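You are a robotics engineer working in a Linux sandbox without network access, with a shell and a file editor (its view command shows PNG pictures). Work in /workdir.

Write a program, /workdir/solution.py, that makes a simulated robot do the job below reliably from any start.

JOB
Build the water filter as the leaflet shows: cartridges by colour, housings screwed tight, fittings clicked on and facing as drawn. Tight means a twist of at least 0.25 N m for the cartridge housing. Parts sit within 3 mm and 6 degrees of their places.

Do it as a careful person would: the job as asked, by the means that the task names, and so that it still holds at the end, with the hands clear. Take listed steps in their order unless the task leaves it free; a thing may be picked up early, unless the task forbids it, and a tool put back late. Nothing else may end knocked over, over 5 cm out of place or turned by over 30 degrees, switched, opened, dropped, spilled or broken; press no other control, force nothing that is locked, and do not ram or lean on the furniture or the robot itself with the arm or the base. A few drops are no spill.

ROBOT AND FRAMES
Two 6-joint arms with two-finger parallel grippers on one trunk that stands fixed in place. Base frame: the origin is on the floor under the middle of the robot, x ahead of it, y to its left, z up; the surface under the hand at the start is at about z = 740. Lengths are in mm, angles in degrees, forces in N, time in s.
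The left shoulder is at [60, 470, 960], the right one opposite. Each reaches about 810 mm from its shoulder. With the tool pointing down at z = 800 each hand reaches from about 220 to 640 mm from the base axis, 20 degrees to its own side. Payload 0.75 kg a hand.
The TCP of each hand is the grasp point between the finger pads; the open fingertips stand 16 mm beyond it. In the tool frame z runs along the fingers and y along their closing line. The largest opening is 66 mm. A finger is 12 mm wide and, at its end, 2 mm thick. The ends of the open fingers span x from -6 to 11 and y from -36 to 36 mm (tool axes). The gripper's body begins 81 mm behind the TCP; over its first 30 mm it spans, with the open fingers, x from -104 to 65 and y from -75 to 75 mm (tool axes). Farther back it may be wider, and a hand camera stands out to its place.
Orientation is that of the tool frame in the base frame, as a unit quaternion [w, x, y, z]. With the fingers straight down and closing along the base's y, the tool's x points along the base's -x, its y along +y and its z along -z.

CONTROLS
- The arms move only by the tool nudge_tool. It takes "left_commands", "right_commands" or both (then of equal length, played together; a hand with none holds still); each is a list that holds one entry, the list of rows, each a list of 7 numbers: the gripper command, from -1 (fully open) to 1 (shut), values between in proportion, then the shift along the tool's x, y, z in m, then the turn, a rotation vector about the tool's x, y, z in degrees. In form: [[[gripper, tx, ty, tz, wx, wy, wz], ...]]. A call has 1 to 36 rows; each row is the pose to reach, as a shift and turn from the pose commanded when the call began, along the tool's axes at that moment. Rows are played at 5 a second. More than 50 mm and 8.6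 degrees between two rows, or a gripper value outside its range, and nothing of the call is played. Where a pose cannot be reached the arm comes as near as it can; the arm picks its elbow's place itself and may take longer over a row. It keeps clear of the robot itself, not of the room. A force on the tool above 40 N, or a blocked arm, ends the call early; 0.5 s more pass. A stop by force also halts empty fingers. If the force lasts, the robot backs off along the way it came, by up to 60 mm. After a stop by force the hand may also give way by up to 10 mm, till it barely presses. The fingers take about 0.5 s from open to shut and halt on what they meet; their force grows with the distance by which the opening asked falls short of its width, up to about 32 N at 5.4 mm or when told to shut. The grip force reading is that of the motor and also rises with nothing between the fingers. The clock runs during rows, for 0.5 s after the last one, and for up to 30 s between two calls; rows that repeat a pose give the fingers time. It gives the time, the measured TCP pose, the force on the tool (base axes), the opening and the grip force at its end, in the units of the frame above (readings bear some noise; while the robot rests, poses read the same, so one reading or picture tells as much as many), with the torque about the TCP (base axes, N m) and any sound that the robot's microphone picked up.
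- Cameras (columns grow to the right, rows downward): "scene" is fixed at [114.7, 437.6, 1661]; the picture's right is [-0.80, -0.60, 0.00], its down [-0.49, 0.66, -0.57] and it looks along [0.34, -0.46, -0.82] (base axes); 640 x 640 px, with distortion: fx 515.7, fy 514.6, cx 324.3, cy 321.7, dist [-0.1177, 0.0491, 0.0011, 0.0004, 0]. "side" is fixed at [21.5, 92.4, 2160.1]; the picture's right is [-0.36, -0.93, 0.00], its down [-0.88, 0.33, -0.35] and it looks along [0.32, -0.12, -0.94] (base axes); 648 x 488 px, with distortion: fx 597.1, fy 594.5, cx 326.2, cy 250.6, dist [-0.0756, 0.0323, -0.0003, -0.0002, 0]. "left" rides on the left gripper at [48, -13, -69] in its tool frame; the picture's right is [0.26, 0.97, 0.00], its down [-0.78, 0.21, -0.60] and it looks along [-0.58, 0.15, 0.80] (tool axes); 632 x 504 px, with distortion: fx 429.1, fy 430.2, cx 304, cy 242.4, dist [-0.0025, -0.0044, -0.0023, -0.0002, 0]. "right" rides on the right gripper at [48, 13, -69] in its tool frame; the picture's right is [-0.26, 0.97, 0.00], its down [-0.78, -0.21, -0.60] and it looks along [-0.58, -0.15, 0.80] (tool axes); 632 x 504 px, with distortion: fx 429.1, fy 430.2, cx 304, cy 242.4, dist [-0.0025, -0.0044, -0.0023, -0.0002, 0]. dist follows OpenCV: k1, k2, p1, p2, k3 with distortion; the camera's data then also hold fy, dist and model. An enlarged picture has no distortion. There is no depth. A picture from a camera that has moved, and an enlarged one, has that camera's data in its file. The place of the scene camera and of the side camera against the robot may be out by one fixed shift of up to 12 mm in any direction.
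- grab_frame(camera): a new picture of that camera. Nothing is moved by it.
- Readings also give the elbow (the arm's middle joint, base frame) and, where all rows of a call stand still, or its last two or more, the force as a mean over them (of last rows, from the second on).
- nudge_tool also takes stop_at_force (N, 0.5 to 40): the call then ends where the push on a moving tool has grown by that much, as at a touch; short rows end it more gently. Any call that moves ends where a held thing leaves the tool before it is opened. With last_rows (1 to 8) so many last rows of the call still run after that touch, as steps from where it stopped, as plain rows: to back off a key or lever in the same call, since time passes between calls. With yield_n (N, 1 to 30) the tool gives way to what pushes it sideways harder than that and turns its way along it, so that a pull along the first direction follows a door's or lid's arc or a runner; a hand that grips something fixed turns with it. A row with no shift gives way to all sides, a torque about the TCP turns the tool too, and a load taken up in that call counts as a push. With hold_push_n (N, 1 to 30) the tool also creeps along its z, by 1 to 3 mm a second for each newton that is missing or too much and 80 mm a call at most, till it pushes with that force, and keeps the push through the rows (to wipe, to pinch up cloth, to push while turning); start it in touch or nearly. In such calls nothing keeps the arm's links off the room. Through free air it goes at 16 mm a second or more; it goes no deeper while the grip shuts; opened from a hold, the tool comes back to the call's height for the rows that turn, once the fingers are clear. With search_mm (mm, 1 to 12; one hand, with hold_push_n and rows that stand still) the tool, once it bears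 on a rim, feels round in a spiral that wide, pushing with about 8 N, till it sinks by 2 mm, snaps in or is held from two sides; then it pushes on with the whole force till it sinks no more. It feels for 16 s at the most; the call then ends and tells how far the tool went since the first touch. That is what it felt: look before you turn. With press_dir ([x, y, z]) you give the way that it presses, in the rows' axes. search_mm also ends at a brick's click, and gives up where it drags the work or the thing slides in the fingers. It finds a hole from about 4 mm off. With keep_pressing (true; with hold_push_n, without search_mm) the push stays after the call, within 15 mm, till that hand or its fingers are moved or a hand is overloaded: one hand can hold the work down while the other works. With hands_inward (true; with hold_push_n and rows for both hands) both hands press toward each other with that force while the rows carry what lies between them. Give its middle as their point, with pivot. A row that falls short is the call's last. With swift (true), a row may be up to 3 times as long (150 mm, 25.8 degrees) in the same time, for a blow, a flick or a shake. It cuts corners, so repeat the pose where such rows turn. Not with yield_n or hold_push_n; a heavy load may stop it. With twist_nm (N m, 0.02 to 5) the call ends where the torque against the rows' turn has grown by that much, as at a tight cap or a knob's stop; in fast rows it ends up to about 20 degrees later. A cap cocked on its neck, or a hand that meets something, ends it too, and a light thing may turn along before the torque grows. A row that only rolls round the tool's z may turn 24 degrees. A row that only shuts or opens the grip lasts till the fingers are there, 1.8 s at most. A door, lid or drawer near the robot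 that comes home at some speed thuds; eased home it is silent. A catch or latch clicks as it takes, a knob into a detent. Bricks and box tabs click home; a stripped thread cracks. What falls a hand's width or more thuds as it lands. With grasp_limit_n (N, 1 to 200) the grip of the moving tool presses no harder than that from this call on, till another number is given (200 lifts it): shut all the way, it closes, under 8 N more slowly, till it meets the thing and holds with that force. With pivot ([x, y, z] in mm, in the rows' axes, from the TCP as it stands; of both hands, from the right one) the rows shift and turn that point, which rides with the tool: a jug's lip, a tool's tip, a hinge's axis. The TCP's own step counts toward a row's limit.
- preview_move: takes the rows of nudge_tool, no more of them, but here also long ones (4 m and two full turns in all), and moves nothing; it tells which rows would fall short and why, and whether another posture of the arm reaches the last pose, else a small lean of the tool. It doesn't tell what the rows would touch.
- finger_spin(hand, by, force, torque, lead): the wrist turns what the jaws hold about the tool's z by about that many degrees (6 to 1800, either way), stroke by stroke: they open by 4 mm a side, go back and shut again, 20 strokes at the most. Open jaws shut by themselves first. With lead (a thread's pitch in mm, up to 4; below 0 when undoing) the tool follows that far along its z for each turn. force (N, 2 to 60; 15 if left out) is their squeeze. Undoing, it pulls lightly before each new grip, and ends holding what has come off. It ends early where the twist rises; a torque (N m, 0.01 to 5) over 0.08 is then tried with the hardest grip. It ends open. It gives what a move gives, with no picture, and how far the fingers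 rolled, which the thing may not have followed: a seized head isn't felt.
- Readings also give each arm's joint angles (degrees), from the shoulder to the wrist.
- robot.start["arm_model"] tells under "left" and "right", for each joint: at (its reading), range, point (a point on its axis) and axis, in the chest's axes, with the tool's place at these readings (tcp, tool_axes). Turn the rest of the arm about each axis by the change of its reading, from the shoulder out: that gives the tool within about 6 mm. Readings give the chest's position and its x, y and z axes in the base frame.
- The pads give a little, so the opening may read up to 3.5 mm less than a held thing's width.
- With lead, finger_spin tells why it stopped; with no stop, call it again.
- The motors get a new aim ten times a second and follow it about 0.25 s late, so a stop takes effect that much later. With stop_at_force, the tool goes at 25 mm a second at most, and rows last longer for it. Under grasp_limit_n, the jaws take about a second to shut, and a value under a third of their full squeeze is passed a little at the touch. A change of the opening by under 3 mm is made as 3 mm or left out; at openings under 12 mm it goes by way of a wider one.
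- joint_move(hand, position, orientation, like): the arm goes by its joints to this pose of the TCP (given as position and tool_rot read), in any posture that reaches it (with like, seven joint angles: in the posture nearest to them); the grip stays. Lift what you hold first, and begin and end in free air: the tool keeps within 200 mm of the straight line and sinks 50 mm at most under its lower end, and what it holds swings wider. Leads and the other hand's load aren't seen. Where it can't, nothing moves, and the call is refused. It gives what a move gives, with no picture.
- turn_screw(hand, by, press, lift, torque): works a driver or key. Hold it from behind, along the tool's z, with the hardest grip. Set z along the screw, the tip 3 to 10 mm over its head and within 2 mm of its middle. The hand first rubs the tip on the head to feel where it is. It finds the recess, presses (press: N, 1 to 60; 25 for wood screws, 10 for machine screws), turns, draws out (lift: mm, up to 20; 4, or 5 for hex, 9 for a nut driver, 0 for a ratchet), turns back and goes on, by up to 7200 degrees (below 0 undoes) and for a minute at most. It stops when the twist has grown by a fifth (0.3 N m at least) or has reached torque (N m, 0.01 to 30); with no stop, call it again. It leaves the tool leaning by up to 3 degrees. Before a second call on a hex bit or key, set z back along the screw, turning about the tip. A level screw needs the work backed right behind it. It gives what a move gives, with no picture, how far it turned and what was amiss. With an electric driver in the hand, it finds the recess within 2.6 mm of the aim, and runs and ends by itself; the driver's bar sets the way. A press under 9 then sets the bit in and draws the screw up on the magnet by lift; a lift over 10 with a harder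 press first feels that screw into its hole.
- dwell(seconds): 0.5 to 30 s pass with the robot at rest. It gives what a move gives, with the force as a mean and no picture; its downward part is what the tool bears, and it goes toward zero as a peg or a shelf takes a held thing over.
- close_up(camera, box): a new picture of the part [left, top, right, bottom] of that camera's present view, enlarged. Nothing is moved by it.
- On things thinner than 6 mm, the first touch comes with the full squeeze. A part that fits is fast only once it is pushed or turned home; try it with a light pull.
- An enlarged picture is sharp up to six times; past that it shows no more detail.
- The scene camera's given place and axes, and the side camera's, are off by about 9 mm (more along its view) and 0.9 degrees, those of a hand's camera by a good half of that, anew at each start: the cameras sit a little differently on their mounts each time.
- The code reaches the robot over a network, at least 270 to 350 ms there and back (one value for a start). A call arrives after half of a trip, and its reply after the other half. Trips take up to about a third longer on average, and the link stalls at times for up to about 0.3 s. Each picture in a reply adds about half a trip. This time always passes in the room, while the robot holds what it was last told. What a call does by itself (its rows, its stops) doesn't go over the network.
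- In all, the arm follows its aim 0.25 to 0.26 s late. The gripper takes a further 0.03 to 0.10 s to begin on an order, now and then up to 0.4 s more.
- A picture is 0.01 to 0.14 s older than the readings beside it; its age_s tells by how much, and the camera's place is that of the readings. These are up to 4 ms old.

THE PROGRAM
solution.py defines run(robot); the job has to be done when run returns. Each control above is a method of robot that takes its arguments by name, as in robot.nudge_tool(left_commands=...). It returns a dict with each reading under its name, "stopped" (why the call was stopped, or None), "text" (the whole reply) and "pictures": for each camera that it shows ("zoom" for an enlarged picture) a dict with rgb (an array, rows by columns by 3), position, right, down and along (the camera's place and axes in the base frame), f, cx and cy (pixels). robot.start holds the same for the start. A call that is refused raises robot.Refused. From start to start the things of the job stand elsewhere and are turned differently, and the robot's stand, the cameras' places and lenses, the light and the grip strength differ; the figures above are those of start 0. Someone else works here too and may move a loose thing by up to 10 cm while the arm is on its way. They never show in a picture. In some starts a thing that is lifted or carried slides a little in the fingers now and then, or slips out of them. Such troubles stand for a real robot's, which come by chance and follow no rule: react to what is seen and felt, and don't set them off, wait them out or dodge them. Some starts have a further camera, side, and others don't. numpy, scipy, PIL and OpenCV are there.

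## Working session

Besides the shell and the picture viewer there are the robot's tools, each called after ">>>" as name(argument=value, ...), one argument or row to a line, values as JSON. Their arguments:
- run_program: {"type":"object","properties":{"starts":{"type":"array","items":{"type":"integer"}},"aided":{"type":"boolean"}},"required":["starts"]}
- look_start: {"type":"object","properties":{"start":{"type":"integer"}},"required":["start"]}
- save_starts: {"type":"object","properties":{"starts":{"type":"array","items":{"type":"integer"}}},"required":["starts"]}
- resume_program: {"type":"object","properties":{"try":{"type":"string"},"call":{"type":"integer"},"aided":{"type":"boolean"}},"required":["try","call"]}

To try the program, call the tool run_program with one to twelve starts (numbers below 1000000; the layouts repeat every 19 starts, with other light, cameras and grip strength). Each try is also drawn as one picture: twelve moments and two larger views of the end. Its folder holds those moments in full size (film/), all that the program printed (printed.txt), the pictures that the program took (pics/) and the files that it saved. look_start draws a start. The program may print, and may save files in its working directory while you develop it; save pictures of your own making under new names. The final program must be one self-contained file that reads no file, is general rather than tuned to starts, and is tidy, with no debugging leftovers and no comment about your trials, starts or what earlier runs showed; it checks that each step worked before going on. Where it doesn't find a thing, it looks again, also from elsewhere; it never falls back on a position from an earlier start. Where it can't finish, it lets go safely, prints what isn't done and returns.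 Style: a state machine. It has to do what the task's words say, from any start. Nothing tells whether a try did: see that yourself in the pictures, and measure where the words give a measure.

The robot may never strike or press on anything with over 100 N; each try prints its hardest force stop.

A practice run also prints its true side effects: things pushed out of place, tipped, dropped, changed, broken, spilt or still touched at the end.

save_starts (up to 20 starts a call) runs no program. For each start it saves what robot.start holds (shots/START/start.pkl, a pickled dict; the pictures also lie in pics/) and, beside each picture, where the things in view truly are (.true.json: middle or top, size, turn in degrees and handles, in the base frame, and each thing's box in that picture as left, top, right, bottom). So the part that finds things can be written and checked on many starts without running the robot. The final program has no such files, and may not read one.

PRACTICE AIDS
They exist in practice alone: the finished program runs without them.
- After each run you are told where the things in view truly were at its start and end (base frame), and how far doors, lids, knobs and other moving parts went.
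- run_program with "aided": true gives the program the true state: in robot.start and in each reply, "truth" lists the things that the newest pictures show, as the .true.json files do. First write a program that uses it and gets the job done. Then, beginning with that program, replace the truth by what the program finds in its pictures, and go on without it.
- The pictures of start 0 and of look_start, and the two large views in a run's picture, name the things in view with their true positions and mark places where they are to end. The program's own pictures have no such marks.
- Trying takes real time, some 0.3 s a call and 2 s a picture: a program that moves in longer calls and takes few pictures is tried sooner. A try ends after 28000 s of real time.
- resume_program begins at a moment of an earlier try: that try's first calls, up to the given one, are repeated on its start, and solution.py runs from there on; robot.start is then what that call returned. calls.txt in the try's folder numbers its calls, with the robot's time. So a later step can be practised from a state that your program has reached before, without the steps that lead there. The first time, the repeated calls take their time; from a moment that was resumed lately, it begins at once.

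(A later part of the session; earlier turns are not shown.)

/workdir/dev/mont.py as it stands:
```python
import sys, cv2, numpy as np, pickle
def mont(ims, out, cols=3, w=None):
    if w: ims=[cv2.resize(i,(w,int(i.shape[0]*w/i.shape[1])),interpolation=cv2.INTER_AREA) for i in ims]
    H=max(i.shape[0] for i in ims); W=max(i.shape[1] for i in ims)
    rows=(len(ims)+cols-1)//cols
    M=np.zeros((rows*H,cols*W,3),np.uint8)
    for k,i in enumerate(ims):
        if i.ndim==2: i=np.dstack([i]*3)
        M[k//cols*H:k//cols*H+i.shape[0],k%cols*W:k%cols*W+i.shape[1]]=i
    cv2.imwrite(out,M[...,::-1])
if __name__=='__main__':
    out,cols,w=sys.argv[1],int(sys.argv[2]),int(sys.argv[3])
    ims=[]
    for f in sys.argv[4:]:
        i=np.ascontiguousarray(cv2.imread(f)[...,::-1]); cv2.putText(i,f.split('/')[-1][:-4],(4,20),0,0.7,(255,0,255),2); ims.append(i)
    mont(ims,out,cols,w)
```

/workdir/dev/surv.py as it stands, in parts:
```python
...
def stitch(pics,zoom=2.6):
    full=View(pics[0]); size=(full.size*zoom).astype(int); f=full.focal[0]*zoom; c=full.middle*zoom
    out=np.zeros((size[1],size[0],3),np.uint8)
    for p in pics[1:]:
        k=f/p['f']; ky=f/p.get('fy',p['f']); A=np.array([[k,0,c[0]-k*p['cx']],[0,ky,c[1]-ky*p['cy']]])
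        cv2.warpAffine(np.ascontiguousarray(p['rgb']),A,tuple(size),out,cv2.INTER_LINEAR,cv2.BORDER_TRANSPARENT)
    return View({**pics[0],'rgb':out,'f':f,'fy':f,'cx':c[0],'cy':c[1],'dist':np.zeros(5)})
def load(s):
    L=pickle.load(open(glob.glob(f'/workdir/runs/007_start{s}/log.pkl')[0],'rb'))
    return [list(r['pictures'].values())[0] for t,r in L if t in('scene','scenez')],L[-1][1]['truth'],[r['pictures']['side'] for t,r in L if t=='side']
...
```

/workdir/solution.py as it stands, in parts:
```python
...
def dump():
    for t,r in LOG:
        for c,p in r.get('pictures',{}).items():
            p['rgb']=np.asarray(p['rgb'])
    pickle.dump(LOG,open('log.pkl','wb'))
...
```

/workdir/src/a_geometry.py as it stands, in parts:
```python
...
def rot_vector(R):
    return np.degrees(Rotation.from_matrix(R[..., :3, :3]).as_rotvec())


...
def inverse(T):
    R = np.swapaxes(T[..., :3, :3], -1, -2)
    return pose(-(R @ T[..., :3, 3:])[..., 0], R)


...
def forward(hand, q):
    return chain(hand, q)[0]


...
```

```bash
cd /workdir && cat src/c_parts.py src/d_vision.py dev/core.py
```

```text
# ---------------------------------------------------------------- the kit

DECK = 30.0
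STATIONS = {"sediment": -84.0, "carbon": 0.0, "resin": 84.0}
WRAPS = {"sediment": "cream", "carbon": "black", "resin": "orange"}
INLET, GAUGE_PIN, TAP_PIN, CAP_PIN = (-152, 30), (-152, -30), (152, 30), (152, -30)


def pin(radius, low, high, bevel=0.8):
    return [(0, low), (radius, low), (radius, high - bevel), (radius - bevel, high), (0, high)]


def base_shape():
    shape = Shape(4.0)
    for name, x in STATIONS.items():
        shape.lathe(pin(21.2, 0, 14.6), "grey", pose([x, 0, DECK]))
        shape.lathe(pin(6.27, 14.6, 30.8, 1.2), "grey", pose([x, 0, DECK]))
        shape.patch([(x + a, b, DECK + 0.2) for a, b in ((-20.1, -50), (20.1, -50), (20.1, -35.8), (-20.1, -35.8))],
                    WRAPS[name])
    shape.lathe(pin(6.8, 0, 15.8), "brass", pose([*GAUGE_PIN, DECK]))
    shape.lathe(pin(10.35, 0, 14.8)[:-1] + [(6.15, 14.8), (6.15, 10)], "grey", pose([*INLET, DECK]), [4])
    for place in (TAP_PIN, CAP_PIN):
        shape.lathe(pin(6.8, 0, 23.8), "grey", pose([*place, DECK]))
    for out, half, length in ((X, 179.6, 48), (-X, 179.6, 48), (Y, 57.6, 170), (-Y, 57.6, 170)):
        middle, along = out * (half - 5.3) + Z * (DECK - 5.3), np.cross(Z, out) * length
        shape.limb(middle - along, middle + along, (5.3, 5.3), "white", facing=out + Z * 0.8)
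    shape.solids.append(Hull([(x * (180 - cut), y * (58 - cut), z) for x in (1, -1) for y in (1, -1)
                              for cut, z in ((0.5, 0), (0.5, DECK - 5.5), (5.5, DECK))]))
    return shape.finish()


def cartridge_shape(colour):
    return (Shape().lathe([(6.8, 4), (6.8, 0), (17.4, 0), (18, 0.6), (18, 4.7), (0, 4.7)], "white", creases=[1])
            .lathe([(17.9, 4.7), (17.9, 80.1)], colour)
            .lathe([(0, 80.1), (18, 80.1), (18, 84.2), (17.4, 84.8), (6.8, 84.8), (6.8, 81)], "white", creases=[4])
            .finish())


def housing_shape():
    return (Shape(4.0).lathe([(21.6, 3), (21.6, 0), (26.9, 0), (27.7, 0.8), (27.7, 14), (0, 14)], "blue", creases=[1])
            .lathe([(25.2, 14), (25.2, 91.3)], "glass")
            .lathe([(0, 91.3), (27.5, 91.3), (27.5, 109.2), (16, 112), (0, 113.2)], "blue").finish())


def gauge_shape():
    return (Shape(2.5).lathe([(7.3, 3), (7.3, 0), (12.5, 0), (13, 0.5), (13, 17.6), (11.3, 17.6), (6.1, 27.5)],
                             "brass", creases=[1])
            .lathe([(0, -8), (20.9, -8), (20.9, 6.2), (19, 8.1), (0, 8.1)], "black", pose([0, 0, 45], about(0, -90)))
            .finish())


def elbow_shape():
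    nozzle = pose([0, 0, 33.8], about(1, -90))
    return (Shape(2.0).lathe([(10.9, 3), (10.9, 0), (15, 0), (15.5, 0.5), (15.5, 37.9), (10.9, 43.9), (0, 43.9)],
                             "grey", creases=[1])
            .lathe([(8, 13), (8, 28), (0, 28)], "grey", nozzle)
            .lathe([(6.8, 28), (6.8, 31.8), (0, 31.8)], "blue", nozzle).finish())


def faucet_shape():
    path = [(0, 32.6), (0, 92), (1.1, 103.1), (4.8, 111.2), (15, 119.5), (25, 123.4), (42.2, 123.8), (54, 122.2),
            (62.3, 114.8), (65.3, 107.6), (65.5, 96.9), (65.5, 83.7)]
    return (Shape().lathe([(7.2, 3), (7.2, 0), (15.5, 0), (16, 0.5), (16, 28.1), (5.4, 32.6)], "chrome", creases=[1])
            .tube([(x, 0, z) for x, z in path], 5.4, "chrome")
            .lathe([(5.4, -1), (5.4, 0), (0, 0)], "chrome", pose([65.5, 0, 83.7], about(0, 180))).finish())


SHAPES = {
    "base": base_shape(),
    **{name: cartridge_shape(colour) for name, colour in WRAPS.items()},
    "housing": housing_shape(),
    "gauge": gauge_shape(),
    "elbow": elbow_shape(),
    "faucet": faucet_shape(),
    "seal": Shape().lathe([(21.9, 1), (21.9, 0), (27.7, 0), (27.7, 4.6), (21.9, 4.6), (21.9, 0), (23, 0)],
                          "red", bore=21.9).finish(),
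    "plug": Shape(2.0).lathe([(0, 0), (5.6, 0), (6.2, 0.6), (6.2, 9.8), (11.4, 9.8), (11.4, 18.9), (10.4, 19.9),
                              (0, 19.9)], "green").finish(),
    "strainer": Shape(2.0).lathe([(0, 0), (5.2, 0), (5.8, 0.6), (5.8, 13.3)], "any")
    .lathe([(0, 13.3), (9.8, 13.3), (9.8, 21.4), (9.3, 21.9), (4.8, 21.9), (4.8, 17)], "yellow", creases=[4]).finish(),
    "cap": Shape(2.5).lathe([(7.3, 3), (7.3, 0), (14.5, 0), (14.5, 21.3), (11, 24.8), (0, 24.8)],
                            "blue", creases=[1]).finish(),
    "collar": Shape(2.5).lathe([(7.3, 4), (7.3, 0), (17.8, 0), (17.8, 9), (7.3, 9), (7.3, 5)],
                               "chrome", creases=[1, 2, 3, 4], bore=7.3).finish(),
    "stand": Shape().lathe([(0, 0), (35, 0), (35, 10.4), (6.7, 10.4), (6.7, 24.7), (0, 24.7)],
                           "chrome", creases=[2]).finish(),
}


# ---------------------------------------------------------------- vision

class View:
    """A picture with the pose of its camera."""

    def __init__(self, picture):
        self.rgb = np.asarray(picture["rgb"])
        self.image = self.rgb.astype(np.float32)
        self.size = np.array(self.rgb.shape[1::-1])
        self.focal = np.array([picture["f"], picture.get("fy", picture["f"])], float)
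        self.middle = np.array([picture["cx"], picture["cy"]], float)
        self.lens = np.array(picture.get("dist", np.zeros(5)), float)
        u, _, v = np.linalg.svd(np.array([picture["right"], picture["down"], picture["along"]]).T)
        self.given = pose(picture["position"], u @ v)
        self.pose = self.given
        self.screens = []

    @property
    def eye(self):
        return self.pose[:3, 3]

    def pixels(self, points):
        q = (points - self.eye) @ self.pose[:3, :3]
        x = q[..., :2] / np.maximum(q[..., 2:], 1e-2)
        if self.lens.any():
            k1, k2, p1, p2, k3 = self.lens
            r, a, b = np.minimum(dot(x, x), 2), x[..., 0], x[..., 1]
            x = x * (1 + r * (k1 + r * (k2 + r * k3)))[..., None] + np.stack(
                [2 * p1 * a * b + p2 * (r + 2 * a * a), p1 * (r + 2 * b * b) + 2 * p2 * a * b], -1)
        return x * self.focal + self.middle

    def rays(self, pixels):
        x = (np.asarray(pixels, float) - self.middle) / self.focal
        x = cv2.undistortPoints(x.reshape(-1, 1, 2), np.eye(3), self.lens)[:, 0]
        return np.c_[x, np.ones(len(x))] @ self.pose[:3, :3].T

    def on_level(self, pixels, height):
        rays = self.rays(pixels)
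        return self.eye + rays * (height - self.eye[2]) / np.minimum(rays[:, 2:], -1e-3)

    def scale(self, point):
        """Pixels for each mm at a point."""
        return self.focal[0] / max((point - self.eye) @ self.pose[:3, 2], 10)

    def inside(self, pixels, border=4):
        return ((pixels >= border) & (pixels < self.size - 1 - border)).all(-1)

    def hidden(self, points, others, grow=1.0):
        """Which points lie behind the other things, given as (shape, pose)."""
        hidden = np.zeros(len(points), bool)
        rays = unit(points - self.eye)
        for shape, T in [*others, *self.screens]:
            centre = apply(T, shape.centre) - self.eye
            near = ~hidden & (norm(np.cross(rays, centre)) < shape.size + 3)
            if near.any():
                into = inverse(T)
                start = points[near] - rays[near] * (grow + 1.5)
                hidden[near] = shape.hides(apply(into, start), apply(into, self.eye), grow)
        return hidden

    def sample(self, pixels):
        pixels = pixels.astype(np.float32)
        return cv2.remap(self.image, pixels[..., 0], pixels[..., 1], cv2.INTER_LINEAR,
                         borderMode=cv2.BORDER_REPLICATE)


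class Outline:
    """The edge samples of a shape at a pose that a view should show."""

    def __init__(self, view, shape, T, others=()):
        points, along, outward, colours, shown = shape.edges(apply(inverse(T), view.eye))
        index = np.flatnonzero(shown)
        self.whole = max(len(index), 1)
        points = apply(T, points[index])
        pixels = view.pixels(points)
        keep = view.inside(pixels)
        keep[keep] = ~view.hidden(points[keep], others)
        self.index = index[keep]
        self.points, self.pixels, self.colours = points[keep], pixels[keep], colours[self.index]
        along, outward = (view.pixels(self.points + 0.05 * v[self.index] @ T[:3, :3].T) - self.pixels
                          for v in (along, outward))
        normals = unit(np.c_[along[:, 1], -along[:, 0]])
        self.normals = normals * np.where(dot(outward, normals) < 0, -1, 1)[:, None]
        self.view = view

    def __len__(self):
        return len(self.index)

    def measure(self, reach):
        """Offset along each normal to the likeliest edge within reach, and its contrast."""
        steps = np.arange(-reach - 2, reach + 3, dtype=float)
        line = self.pixels[:, None] + self.normals[:, None] * steps[:, None]
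        along = self.normals[:, None, ::-1] * [1.5, -1.5]
        profile = sum(self.view.sample(line + k * along) for k in (-1, 0, 1)) / 3
        slope = norm(profile[:, 2:] - profile[:, :-2]) * 160 / (profile[:, 1:-1].mean(2) + 40)
        before, here, after = slope[:, :-2], slope[:, 1:-1], slope[:, 2:]
        peaks = here * (here >= after) * (here > before)
        steps = steps[2:-2]
        best = (np.sqrt(np.minimum(peaks, 60)) * np.exp(-(steps / reach) ** 2)).argmax(1)
        pick = np.arange(len(best)), best
        bend = np.minimum(before[pick] - 2 * here[pick] + after[pick], -1e-6)
        return steps[best] + np.clip((before[pick] - after[pick]) / (2 * bend), -1, 1), peaks[pick]

    def gradient(self, centre):
        """Pixels along each normal for each mm and degree that the shape moves."""
        base = self.pixels
        shift = np.stack([dot(self.view.pixels(self.points + 0.01 * e) - base, self.normals) / 0.01
                          for e in np.eye(3)], 1)
        return np.hstack([shift, np.radians(np.cross(self.points - centre, shift))])


class Fit:
    """A fitted pose, the share of edges that agree with it, and its information matrix."""

    def __init__(self, T, quality=0.0, seen=0.0, information=np.zeros((6, 6))):
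        self.pose, self.quality, self.seen, self.information = T, quality, seen, information


def fit_pose(views, shape, T, stiffness, others=(), reach=4.0, anchor=None):
    """Moves a shape onto the edges in the views; stiffness ties it to the anchor pose."""
    anchor = T if anchor is None else anchor
    stiffness = np.diag(stiffness) if np.ndim(stiffness) == 1 else stiffness
    fit = Fit(T)
    for share in (1, 1, 0.7, 0.5, 0.35, 0.25, 0.15, 0.1):
        centre = apply(T, shape.centre)
        rows, whole = [], 0
        for view in views:
            outline = Outline(view, shape, T, others)
            whole += outline.whole
            if len(outline):
                scale = view.scale(centre)
                span = int(np.clip(reach * share * scale, 3, 30))
                offset, contrast = outline.measure(span)
                fine = max(1.0, 0.3 * scale)
                rows.append(np.c_[outline.gradient(centre), offset, contrast,
                                  offset * 0 + max(span / 4, 0.8 * fine), offset * 0 + fine])
        if sum(map(len, rows)) < 10:
            return Fit(T)
        rows = np.vstack(rows)
        J, (offset, contrast, spread, fine) = rows[:, :6], rows[:, 6:].T
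        pull = stiffness @ difference(T, anchor, shape.centre)
        step = np.zeros(6)
        for _ in range(4):
            weight = np.minimum(contrast / 20, 1) / (1 + ((offset - J @ step) / spread) ** 2) / (2 * spread) ** 2
            information = J.T @ (J * weight[:, None])
            step = np.linalg.solve(information + stiffness + 1e-3 * np.eye(6), J.T @ (weight * offset) + pull)
        T = moved(T, step, centre)
        agree = (abs(offset - J @ step) < 1.2 * fine) & (contrast > 6)
        fit = Fit(T, agree.mean(), len(rows) / whole, information)
    return fit
import sys,glob,pickle,time,os
sys.path.insert(0,'/workdir/dev')
for _f in sorted(glob.glob('/workdir/src/*.py')): exec(compile(open(_f).read(),_f,'exec'))
from mont import mont
np.set_printoptions(precision=2,suppress=True,linewidth=200)
def draw(v,items,im=None,others=(),col=(255,0,255),r=1):
    im=v.rgb.copy() if im is None else im
    for sh,T in items:
        for u in Outline(v,sh,T,others).pixels: cv2.circle(im,(int(u[0]*16),int(u[1]*16)),int(16*r),col,-1,cv2.LINE_AA,4)
    return im
def readpose(r,h):
    w,x,y,z=r[h+'_tool_rot']; return pose(r[h+'_position'],Rotation.from_quat([x,y,z,w]).as_matrix())
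def readq(r,h):
    q=np.delete(np.array(r[h+'_joint angles'],float),2); W=np.array([20,20,20,12,12,12.])
    J=jacobian(h,q)*W[:,None]; e=difference(forward(h,q),readpose(r,h))*W
    return q+np.linalg.solve(J.T@J+np.eye(6)*30**2,J.T@e)
```

```bash
cd /workdir && cat dev/cal1.py dev/kin0.py dev/e5.py dev/surv.py dev/errfit.py dev/mont.py; ls start0/pics v | head -80
```

```text
from core import *
L=pickle.load(open('runs/004_start1/log.pkl','rb'))[:-1]
G,Ts,Q=pickle.load(open('dev/fb.pkl','rb'))
CAL={}
for h in HANDS:
    D=[(readq(r,h),View(r['pictures'][h]).given,T,r) for (hh,r),T in zip(L,Ts) if hh==h]
    M=np.array([inverse(forward(h,q))@g for q,g,T,r in D]); print('mount spread',M[:,:3,3].std(0),M[:,:3,3].mean(0), 'fk-read',np.std([difference(forward(h,q),readpose(r,h)) for q,g,T,r in D],0))
    Mm=pose(M[:,:3,3].mean(0),Rotation.from_matrix(M[:,:3,:3]).mean().as_matrix())
    def cam(x,q): return moved(forward(h,q+x[:6])@moved(Mm,x[6:12],Mm[:3,3]),x[12:],SHOULDER[h])
    def res(x): return np.r_[np.ravel([difference(cam(x,q),T,[0,0,200])*[1,1,1,3,3,3] for q,g,T,r in D]),x*.2/np.array([2]*6+[4]*3+[.5]*3+[4]*3+[.3]*3)]
    s=least_squares(res,np.zeros(18)); print(h,s.x.reshape(3,6),s.fun[:-18].reshape(-1,6).std(0)); CAL[h]=(s.x,Mm)
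L=pickle.load(open('runs/006_start1/log.pkl','rb')); out=[]
for (h,n),r in L:
    x,Mm=CAL[h]; k='zoom' if 'zoom' in r['pictures'] else h; p=r['pictures'][k]
    T=moved(forward(h,readq(r,h)+x[:6])@moved(Mm,x[6:12],Mm[:3,3]),x[12:],SHOULDER[h])
    x,Mm=CAL['right']; Tr=moved(forward('right',readq(r,'right')+x[:6])@moved(Mm,x[6:12],Mm[:3,3]),x[12:],SHOULDER['right'])
    out.append(dict(h=h,n=n,p=p,T=T,rightcam=Tr,w=r[h+'_grip_width']))
pickle.dump((CAL,out),open('dev/parts.pkl','wb'))
def ortho(o,T,xs,ys,k):
    v=View(o['p']); v.pose=o['T']; gx,gy=np.meshgrid(np.arange(xs[0],xs[1],1/k),np.arange(ys[0],ys[1],1/k))
    im=np.ascontiguousarray(v.sample(v.pixels(apply(T,np.stack([gx,gy,gx*0],-1).reshape(-1,3))).reshape(*gx.shape,2)).astype(np.uint8))
    for x in range(xs[0],xs[1],10):
        for y in range(ys[0],ys[1],10): cv2.circle(im,(int((x-xs[0])*k),int((y-ys[0])*k)),2 if x%50==0 and y%50==0 else 1,(255,0,0) if x and y else (0,0,255),-1)
    return im
H=[o for o in out if o['n']=='hand']; F=[o for o in out if o['n']=='finger']; ims=[]
x,Mm=CAL['right']
for o,fr,xs,ys,k in ((H[0],pose(R=np.c_[Y,Z,X]),(-100,100),(-240,30),3.3),(H[1],pose(R=np.c_[X,Z,-Y]),(-130,80),(-240,30),3.3),(F[0],pose(R=np.c_[Y,Z,X]),(0,80),(-100,30),6.8)):
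    tool=o['rightcam']@inverse(moved(Mm,x[6:12],Mm[:3,3])); ims.append(ortho(o,tool@fr,xs,ys,k))
mont(ims,'v/a.png',3)
import numpy as np, time, pickle, cv2
from scipy.spatial.transform import Rotation as Rot
def quat_to_R(q): return Rot.from_quat([q[1],q[2],q[3],q[0]]).as_matrix()
def R_to_quat(R):
    x,y,z,w=Rot.from_matrix(R).as_quat(); return [float(w),float(x),float(y),float(z)]
def rv(v): return Rot.from_rotvec(np.radians(v)).as_matrix()
DOWN=np.diag([-1.,1,-1])
def tool(yaw=0,pitch=0,roll=0): return rv([0,0,yaw])@rv([0,-pitch,0])@DOWN@rv([0,0,roll])
LOG=[]
def keep(tag,r):
    LOG.append((tag,{k:v for k,v in r.items()}))
def dump():
    for t,r in LOG:
        for c,p in r.get('pictures',{}).items():
            p['rgb']=np.asarray(p['rgb'])
    pickle.dump(LOG,open('log.pkl','wb'))
SH={'left':np.array([60.,470,960]),'right':np.array([60.,-470,960])}
SG={'left':-1,'right':1}
L1=np.hypot(300,60); A1=np.degrees(np.arctan2(60,300)); L2=300.; L3=200.
R0=np.array([[0,0,1],[0,1,0],[-1,0,0.]])
LIM=np.array([[-175,175],[-104,70],[2,178],[-175,175],[-105,126],[-175,175.]])
def fk(h,q):
    s=SG[h]; Rz=rv([0,0,s*q[0]])
    e=SH[h]+Rz@rv([0,q[1]+A1,0])@[0,0,L1]
    Rf=Rz@rv([0,q[1]+q[2]-90,0]); w=e+Rf@[L2,0,0]
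    R=Rf@rv([s*q[3],0,0])@rv([0,q[4],0])@rv([s*q[5],0,0])@R0
    return w+R[:,2]*L3,R
def ik(h,p,R):
    s=SG[h]; w=np.asarray(p)-R[:,2]*L3-SH[h]; d=np.linalg.norm(w)
    if d>L1+L2-1: return None
    a=np.degrees(np.arctan2(w[1],w[0])); r=np.hypot(w[0],w[1])
    up=np.degrees(np.arctan2(r,w[2])-np.arccos((L1**2+d*d-L2**2)/(2*L1*d)))
    q2=up-A1; er,ez=L1*np.sin(np.radians(up)),L1*np.cos(np.radians(up))
    pit=np.degrees(np.arctan2(ez-w[2],r-er)); q3=pit+90-q2
    M=(rv([0,0,a])@rv([0,pit,0])).T@R@R0.T
    q5=np.degrees(np.arccos(np.clip(M[0,0],-1,1))); q4=np.degrees(np.arctan2(M[1,0],-M[2,0])); q6=np.degrees(np.arctan2(M[0,1],M[0,2]))
    q=np.array([s*a,q2,q3,s*q4,q5,s*q6])
    if (q<LIM[:,0]).any() or (q>LIM[:,1]).any(): return None
    return q
def q7(q): return [float(x) for x in (q[0],q[1],0,q[2],q[3],q[4],q[5])]
def q6(r,h): return np.delete(np.array(r[h+'_joint angles']),2)
CAMP={'left':np.array([48,-13,-69.]),'right':np.array([48,13,-69.])}
CAMA={'left':np.array([-.58,.15,.8]),'right':np.array([-.58,-.15,.8])}
def jm(robot,h,p,R):
    q=ik(h,p,R)
    if q is None: return None
    try: return robot.joint_move(hand=h,position=[float(x) for x in p],orientation=R_to_quat(R),like=q7(q))
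    except robot.Refused as e:
        print('refused',e); return None
def run(robot):
    for h in SH:
        q=np.array([100,-25,115,0,90,10.]); p,R=fk(h,q); jm(robot,h,p,R)
    for cam in ('scene','side'):
        if cam not in robot.start['pictures']: continue
        r=robot.grab_frame(camera=cam); keep(cam,r); p=r['pictures'][cam]; H,W=p['rgb'].shape[:2]
        P=np.array([[x,y,760] for x in range(230,821,30) for y in range(-760,641,30)])-p['position']; z=P@p['along']
        u=p['cx']+p['f']*(P@p['right'])/z; v=p['cy']+p['f']*(P@p['down'])/z
        n=3 if cam=='scene' else 4
        for i in range(n):
            for j in range(n):
                b=[max(0,int(i*W/n)-3),max(0,int(j*H/n)-3),min(W,int((i+1)*W/n)+3),min(H,int((j+1)*H/n)+3)]
                if ((u>b[0])&(u<b[2])&(v>b[1])&(v<b[3])).any() and cam=='scene': keep(cam+'z',robot.close_up(camera=cam,box=b))
    LOG.append(('truth',{'truth':robot.start.get('truth')}))
    dump()
from core import *
def stitch(pics,zoom=2.6):
    full=View(pics[0]); size=(full.size*zoom).astype(int); f=full.focal[0]*zoom; c=full.middle*zoom
    out=np.zeros((size[1],size[0],3),np.uint8)
    for p in pics[1:]:
        k=f/p['f']; ky=f/p.get('fy',p['f']); A=np.array([[k,0,c[0]-k*p['cx']],[0,ky,c[1]-ky*p['cy']]])
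        cv2.warpAffine(np.ascontiguousarray(p['rgb']),A,tuple(size),out,cv2.INTER_LINEAR,cv2.BORDER_TRANSPARENT)
    return View({**pics[0],'rgb':out,'f':f,'fy':f,'cx':c[0],'cy':c[1],'dist':np.zeros(5)})
def load(s):
    L=pickle.load(open(glob.glob(f'/workdir/runs/007_start{s}/log.pkl')[0],'rb'))
    return [list(r['pictures'].values())[0] for t,r in L if t in('scene','scenez')],L[-1][1]['truth'],[r['pictures']['side'] for t,r in L if t=='side']
ST=[19]+list(range(21,32))
if __name__=='__main__':
    mont([stitch(load(s)[0]).rgb for s in ST],'v/a.png',4,500); print([len(load(s)[2]) for s in ST])
import sys,pickle; sys.path.insert(0,'dev')
from vis0 import *; from kin0 import *
from scipy.optimize import least_squares
np.set_printoptions(precision=2,suppress=True,linewidth=200)
L=pickle.load(open('runs/004_start1/log.pkl','rb'))[:-1]
G,Ts,Q=pickle.load(open('dev/fb.pkl','rb'))
def frames(h,q):
    s=SG[h]; Rz=rv([0,0,s*q[0]]); e=SH[h]+Rz@rv([0,q[1]+A1,0])@[0,0,L1]
    Rf=Rz@rv([0,q[1]+q[2]-90,0]); w=e+Rf@[L2,0,0]; R4=Rf@rv([s*q[3],0,0]); R5=R4@rv([0,q[4],0])
    ax=np.array([[0,0,s],Rz[:,1],Rz[:,1],s*Rf[:,0],R4[:,1],s*R5[:,0]]); pt=np.array([SH[h],SH[h],e,w,w,w])
    return ax,pt,R5@rv([s*q[5],0,0])@R0
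def grav(h,q):
    ax,pt,R=frames(h,q); e,w=pt[2],pt[3]
    ms=[(0.8,(SH[h]*.3+e*.7),1),(0.8,(e+w)/2,2),(0.75,w+R[:,2]*90+R[:,0]*-15,5)]
    return np.array([sum(np.cross((c-pt[j])/1000,[0,0,-9.81*m])@ax[j] for m,c,k in ms if k>=j) for j in range(6)])
for h in ('right','left'):
    D=[]
    for (hh,r),T in zip(L,Ts):
        if hh!=h: continue
        v=View(r['pictures'][h]); H=pose(r[h+'_position'],quat_to_R(r[h+'_tool_rot'])); q=q6(r,h)
        qc=ik(h,*r['cmd']); D.append((q,inv(pose(*fk(h,q)))@v.T0,T,grav(h,q),qc))
    C=D[0][1]; print('cam in tool spread',np.std([d[1][:3,3] for d in D],0))
    for use in ('off','off cam','off cam base','off cam base grav','off cam base grav gain','off cam base grav sgn','off cam base grav sin','off cam base grav sgn sin'):
        def res(x,raw=False):
            X=x.reshape(-1,6); o=[]
            for q,C,T,g,qc in D:
                dq=X[0]+('grav' in use)*X[3]*g+('gain' in use)*X[4]*q/50+('sgn' in use)*X[5]*np.tanh(g/.05)+('sin' in use)*(X[6]*np.sin(np.radians(q))+X[7]*np.cos(np.radians(q)))
                P=pose(*fk(h,q+dq))@C
                if 'cam' in use: P=P@pose(X[1,:3],rv(X[1,3:]))
                if 'base' in use: P=move(P,X[2],np.array([475,-112,740.]))
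                E=inv(P)@T; o.append(np.r_[ap(E,[0,0,200])-[0,0,200],rvec(E[:3,:3])*3])
            return np.array(o) if raw else np.r_[np.ravel(o),x*.15]
        s=least_squares(res,np.zeros(48)); o=res(s.x,True); print(h,use,'rms',o.std(0)/[1,1,1,3,3,3])
        if use in('off cam base','off cam base grav'): print(s.x.reshape(-1,6)[:4])
    if h=='right':
        for q,C,T,g,qc in D[:12]: print(q-qc,g)
import sys, cv2, numpy as np, pickle
def mont(ims, out, cols=3, w=None):
    if w: ims=[cv2.resize(i,(w,int(i.shape[0]*w/i.shape[1])),interpolation=cv2.INTER_AREA) for i in ims]
    H=max(i.shape[0] for i in ims); W=max(i.shape[1] for i in ims)
    rows=(len(ims)+cols-1)//cols
    M=np.zeros((rows*H,cols*W,3),np.uint8)
    for k,i in enumerate(ims):
        if i.ndim==2: i=np.dstack([i]*3)
        M[k//cols*H:k//cols*H+i.shape[0],k%cols*W:k%cols*W+i.shape[1]]=i
    cv2.imwrite(out,M[...,::-1])
if __name__=='__main__':
    out,cols,w=sys.argv[1],int(sys.argv[2]),int(sys.argv[3])
    ims=[]
    for f in sys.argv[4:]:
        i=np.ascontiguousarray(cv2.imread(f)[...,::-1]); cv2.putText(i,f.split('/')[-1][:-4],(4,20),0,0.7,(255,0,255),2); ims.append(i)
    mont(ims,out,cols,w)
start0/pics:
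000_left.json
000_left.png
000_right.json
000_right.png
000_scene.json
000_scene.png
000_side.json
000_side.png

v:
a.png
b.png
side0.png
side12.png
side16.png
side4.png
side8.png
```

View /workdir/start0/pics/000_scene.png

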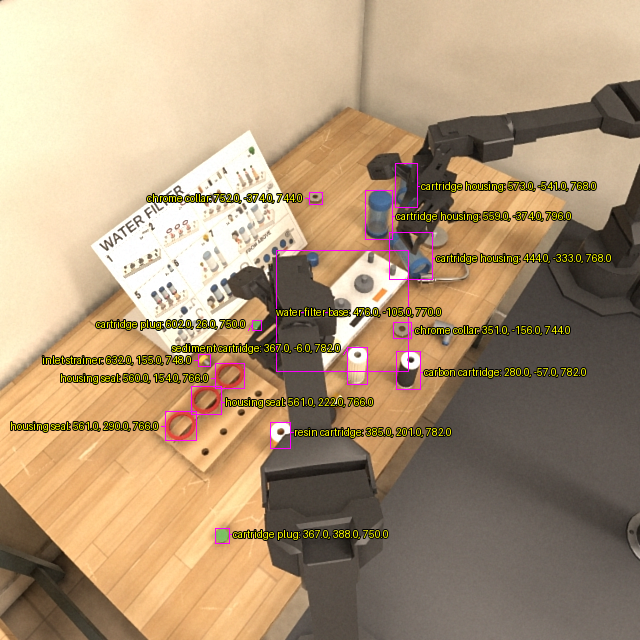

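```bash
cd /workdir && cat > dev/t.py <<'E'
from surv import *
ims=[stitch(load(s)[0]).rgb for s in (19,21,22,24)]
mont(ims,'v/a.png',2,1000)
print(load(19)[1][0])
E
python3 dev/t.py
```

```text
{'name': 'water filter base', 'centre': [476.0, -105.0, 770.0], 'size': [360.0, 116.0, 61.0], 'yaw': -91.0, 'tilt': 0, 'foot_top_z': [740.0, 801.0]}
```

View /workdir/v/a.png

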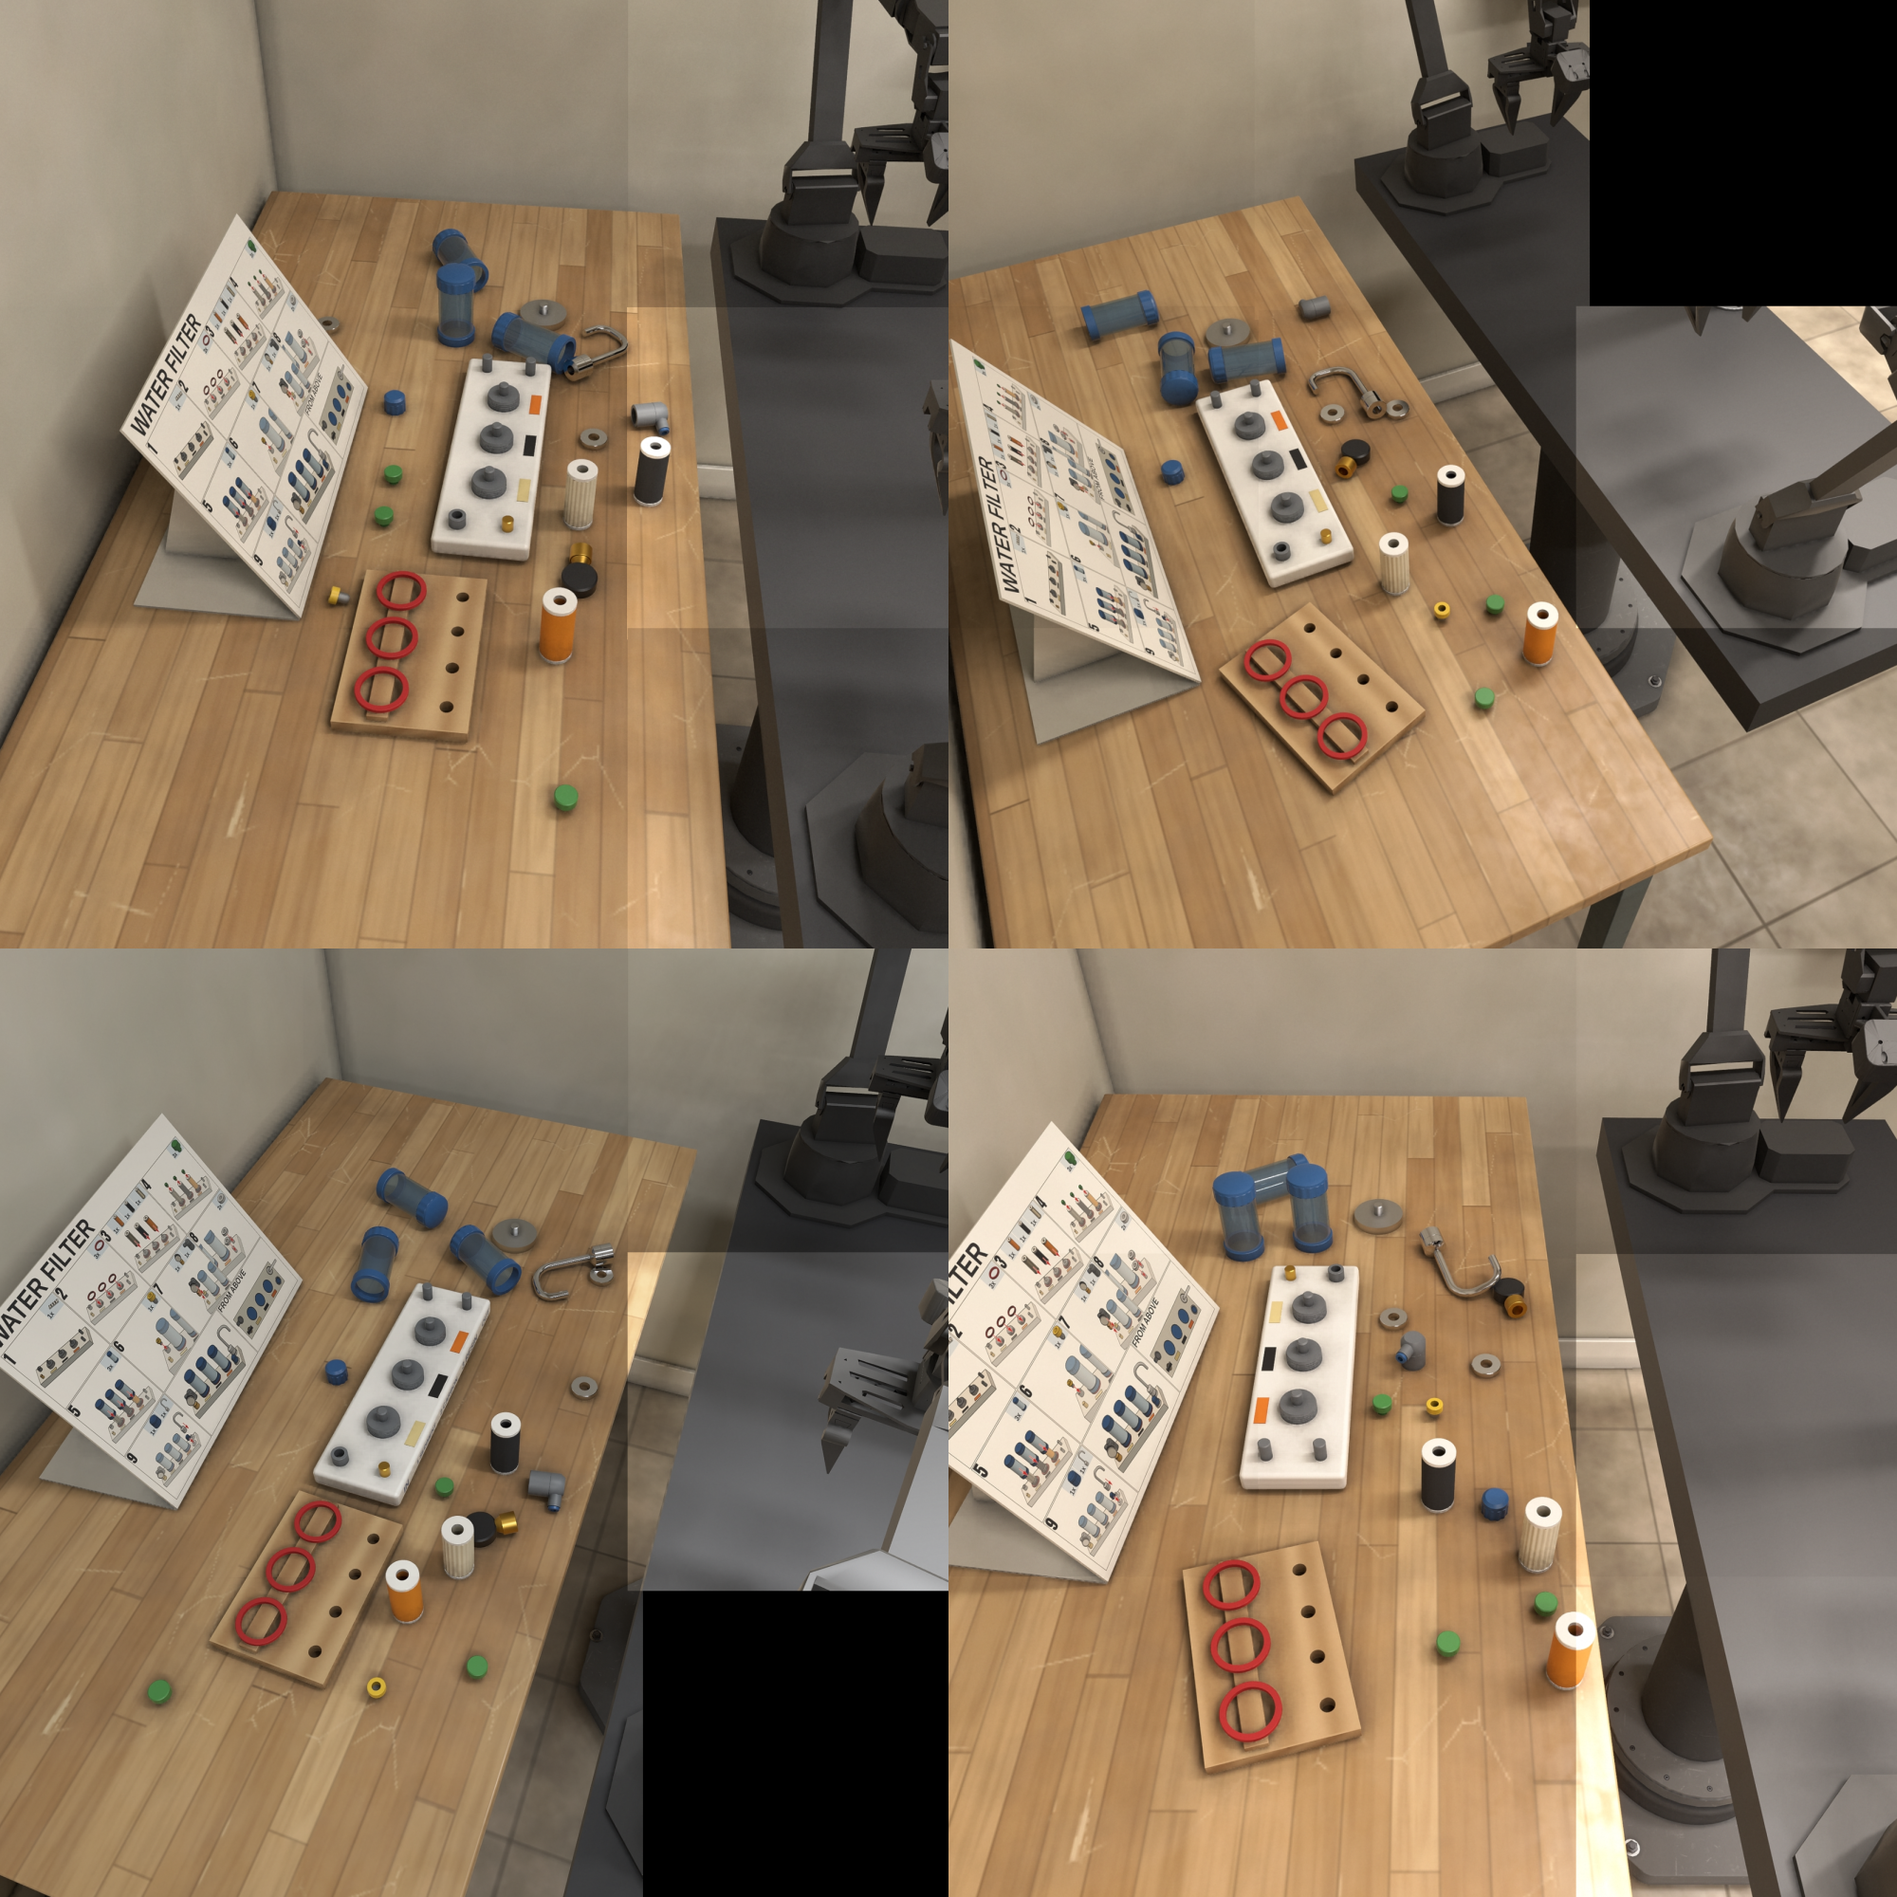

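```bash
cd /workdir && cat > dev/build.sh <<'E'
#!/bin/bash
# build.sh            -> final solution.py ; build.sh FILE.. -> sources + dev files
cd /workdir; cat src/*.py "$@" > solution.py; python3 -m py_compile solution.py && wc -l solution.py
E
chmod +x dev/build.sh
cat > dev/e6.py <<'E'

import pickle
def run(robot):
    rng=np.random.default_rng(0); L=[]
    posts=[[35,25,75,0,80,30],[45,42,42,0,70,-20],[10,-5,115,10,70,0],[50,38,65,-30,35,60],[20,10,100,20,60,-60]]
    for k,q in enumerate(posts):
        aim={}
        for h in HANDS:
            qq=np.array(q,float)
            if h=='left' and k in(1,3): qq[0]-=40
            T=forward(h,qq); x,y,z,w=Rotation.from_matrix(T[:3,:3]).as_quat()
            r=robot.joint_move(hand=h,position=T[:3,3].tolist(),orientation=[w,x,y,z],like=np.insert(qq,2,0).tolist()); aim[h]=qq
        L.append((k,'jm',dict(aim),r))
        def step(dq,rows=1,tag='s'):
            a={}
            for h in HANDS:
                R=[]
                for i in range(rows):
                    D=inverse(forward(h,aim[h]))@forward(h,aim[h]+dq*(i+1)/rows); R.append([-1,*(D[:3,3]/1000),*rot_vector(D)])
                a[h+'_commands']=[np.array(R).tolist()]; aim[h]=aim[h]+dq
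            r=robot.nudge_tool(**a); L.append((k,tag,dict(aim),r))
        sc=np.array([1,2.5,1.2,1,1,1])
        for s in (-1,1,-1):
            step(s*sc*1.2,3,'big')
            for i in range(8): step(s*sc*.05)
            for i in range(2): step(sc*0,3,'wait')
            for i in range(4): step(s*sc*.12)
        for i in range(12): step(sc*.12)
    pickle.dump([(k,t,a,{n:v for n,v in r.items() if n!='pictures'}) for k,t,a,r in L],open('log.pkl','wb'))
E
dev/build.sh dev/e6.py; python3 -c "
exec(open('dev/core.py').read())
for q in [[35,25,75,0,80,30],[45,42,42,0,70,-20],[10,-5,115,10,70,0],[50,38,65,-30,35,60],[20,10,100,20,60,-60]]: print(forward('right',q)[:3,3])"
```

```text
599 solution.py
[ 450.41 -196.63  954.64]
[506.38 -23.62 994.58]
[ 366.04 -382.93  964.36]
[529.06  -0.14 958.46]
[ 445.1  -266.86  955.46]
```

>>> run_program(
  starts=[1],
)

```text
start 1: the program ran to its end; ended at 330 s after 295 calls; force stops 0; side effects: none; picture: runs/008_start1/film.png
truly, at the start (base frame, mm): water filter base middle [475.0, -112.0, 770.0], turned -86.0 degrees; housing seal middle [562.0, 333.0, 766.0], turned -103.0 degrees; sediment cartridge middle [334.0, 100.0, 782.0], turned 41.0 degrees; cartridge plug middle [616.0, 71.0, 750.0], turned 173.0 degrees; housing seal middle [547.0, 267.0, 766.0], turned -103.0 degrees; carbon cartridge middle [278.0, 32.0, 782.0], turned -9.0 degrees; cartridge plug middle [395.0, 271.0, 750.0], turned 67.0 degrees; housing seal middle [531.0, 201.0, 766.0], turned -103.0 degrees; resin cartridge middle [367.0, 174.0, 782.0], turned -112.0 degrees; cartridge plug middle [351.0, -23.0, 750.0], turned -143.0 degrees; inlet strainer middle [307.0, 203.0, 751.0], turned -156.0 degrees; chrome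 collar middle [320.0, -436.0, 744.0], turned 66.0 degrees; chrome collar middle [290.0, -268.0, 744.0], turned -60.0 degrees; cartridge housing middle [603.0, -371.0, 768.0], turned -92.0 degrees; cartridge housing middle [655.0, -497.0, 768.0], turned -160.0 degrees; cartridge housing middle [502.0, -347.0, 796.0], turned -96.0 degrees
truly, at the end (base frame, mm): water filter base middle [475.0, -112.0, 770.0], turned -86.0 degrees; housing seal middle [562.0, 333.0, 766.0], turned -103.0 degrees; sediment cartridge middle [334.0, 100.0, 782.0], turned 41.0 degrees; cartridge plug middle [616.0, 71.0, 750.0], turned 173.0 degrees; housing seal middle [547.0, 267.0, 766.0], turned -103.0 degrees; carbon cartridge middle [278.0, 32.0, 782.0], turned -9.0 degrees; cartridge plug middle [395.0, 271.0, 750.0], turned 67.0 degrees; housing seal middle [531.0, 201.0, 766.0], turned -103.0 degrees; resin cartridge middle [367.0, 174.0, 782.0], turned -112.0 degrees; cartridge plug middle [351.0, -23.0, 750.0], turned -143.0 degrees; inlet strainer middle [307.0, 203.0, 751.0], turned -156.0 degrees; chrome collar middle [320.0, -436.0, 744.0], turned 66.0 degrees; chrome collar middle [290.0, -268.0, 744.0], turned -60.0 degrees; cartridge housing middle [603.0, -371.0, 768.0], turned -92.0 degrees; cartridge housing middle [655.0, -497.0, 768.0], turned -160.0 degrees; cartridge housing middle [502.0, -347.0, 796.0], turned -96.0 degrees
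```

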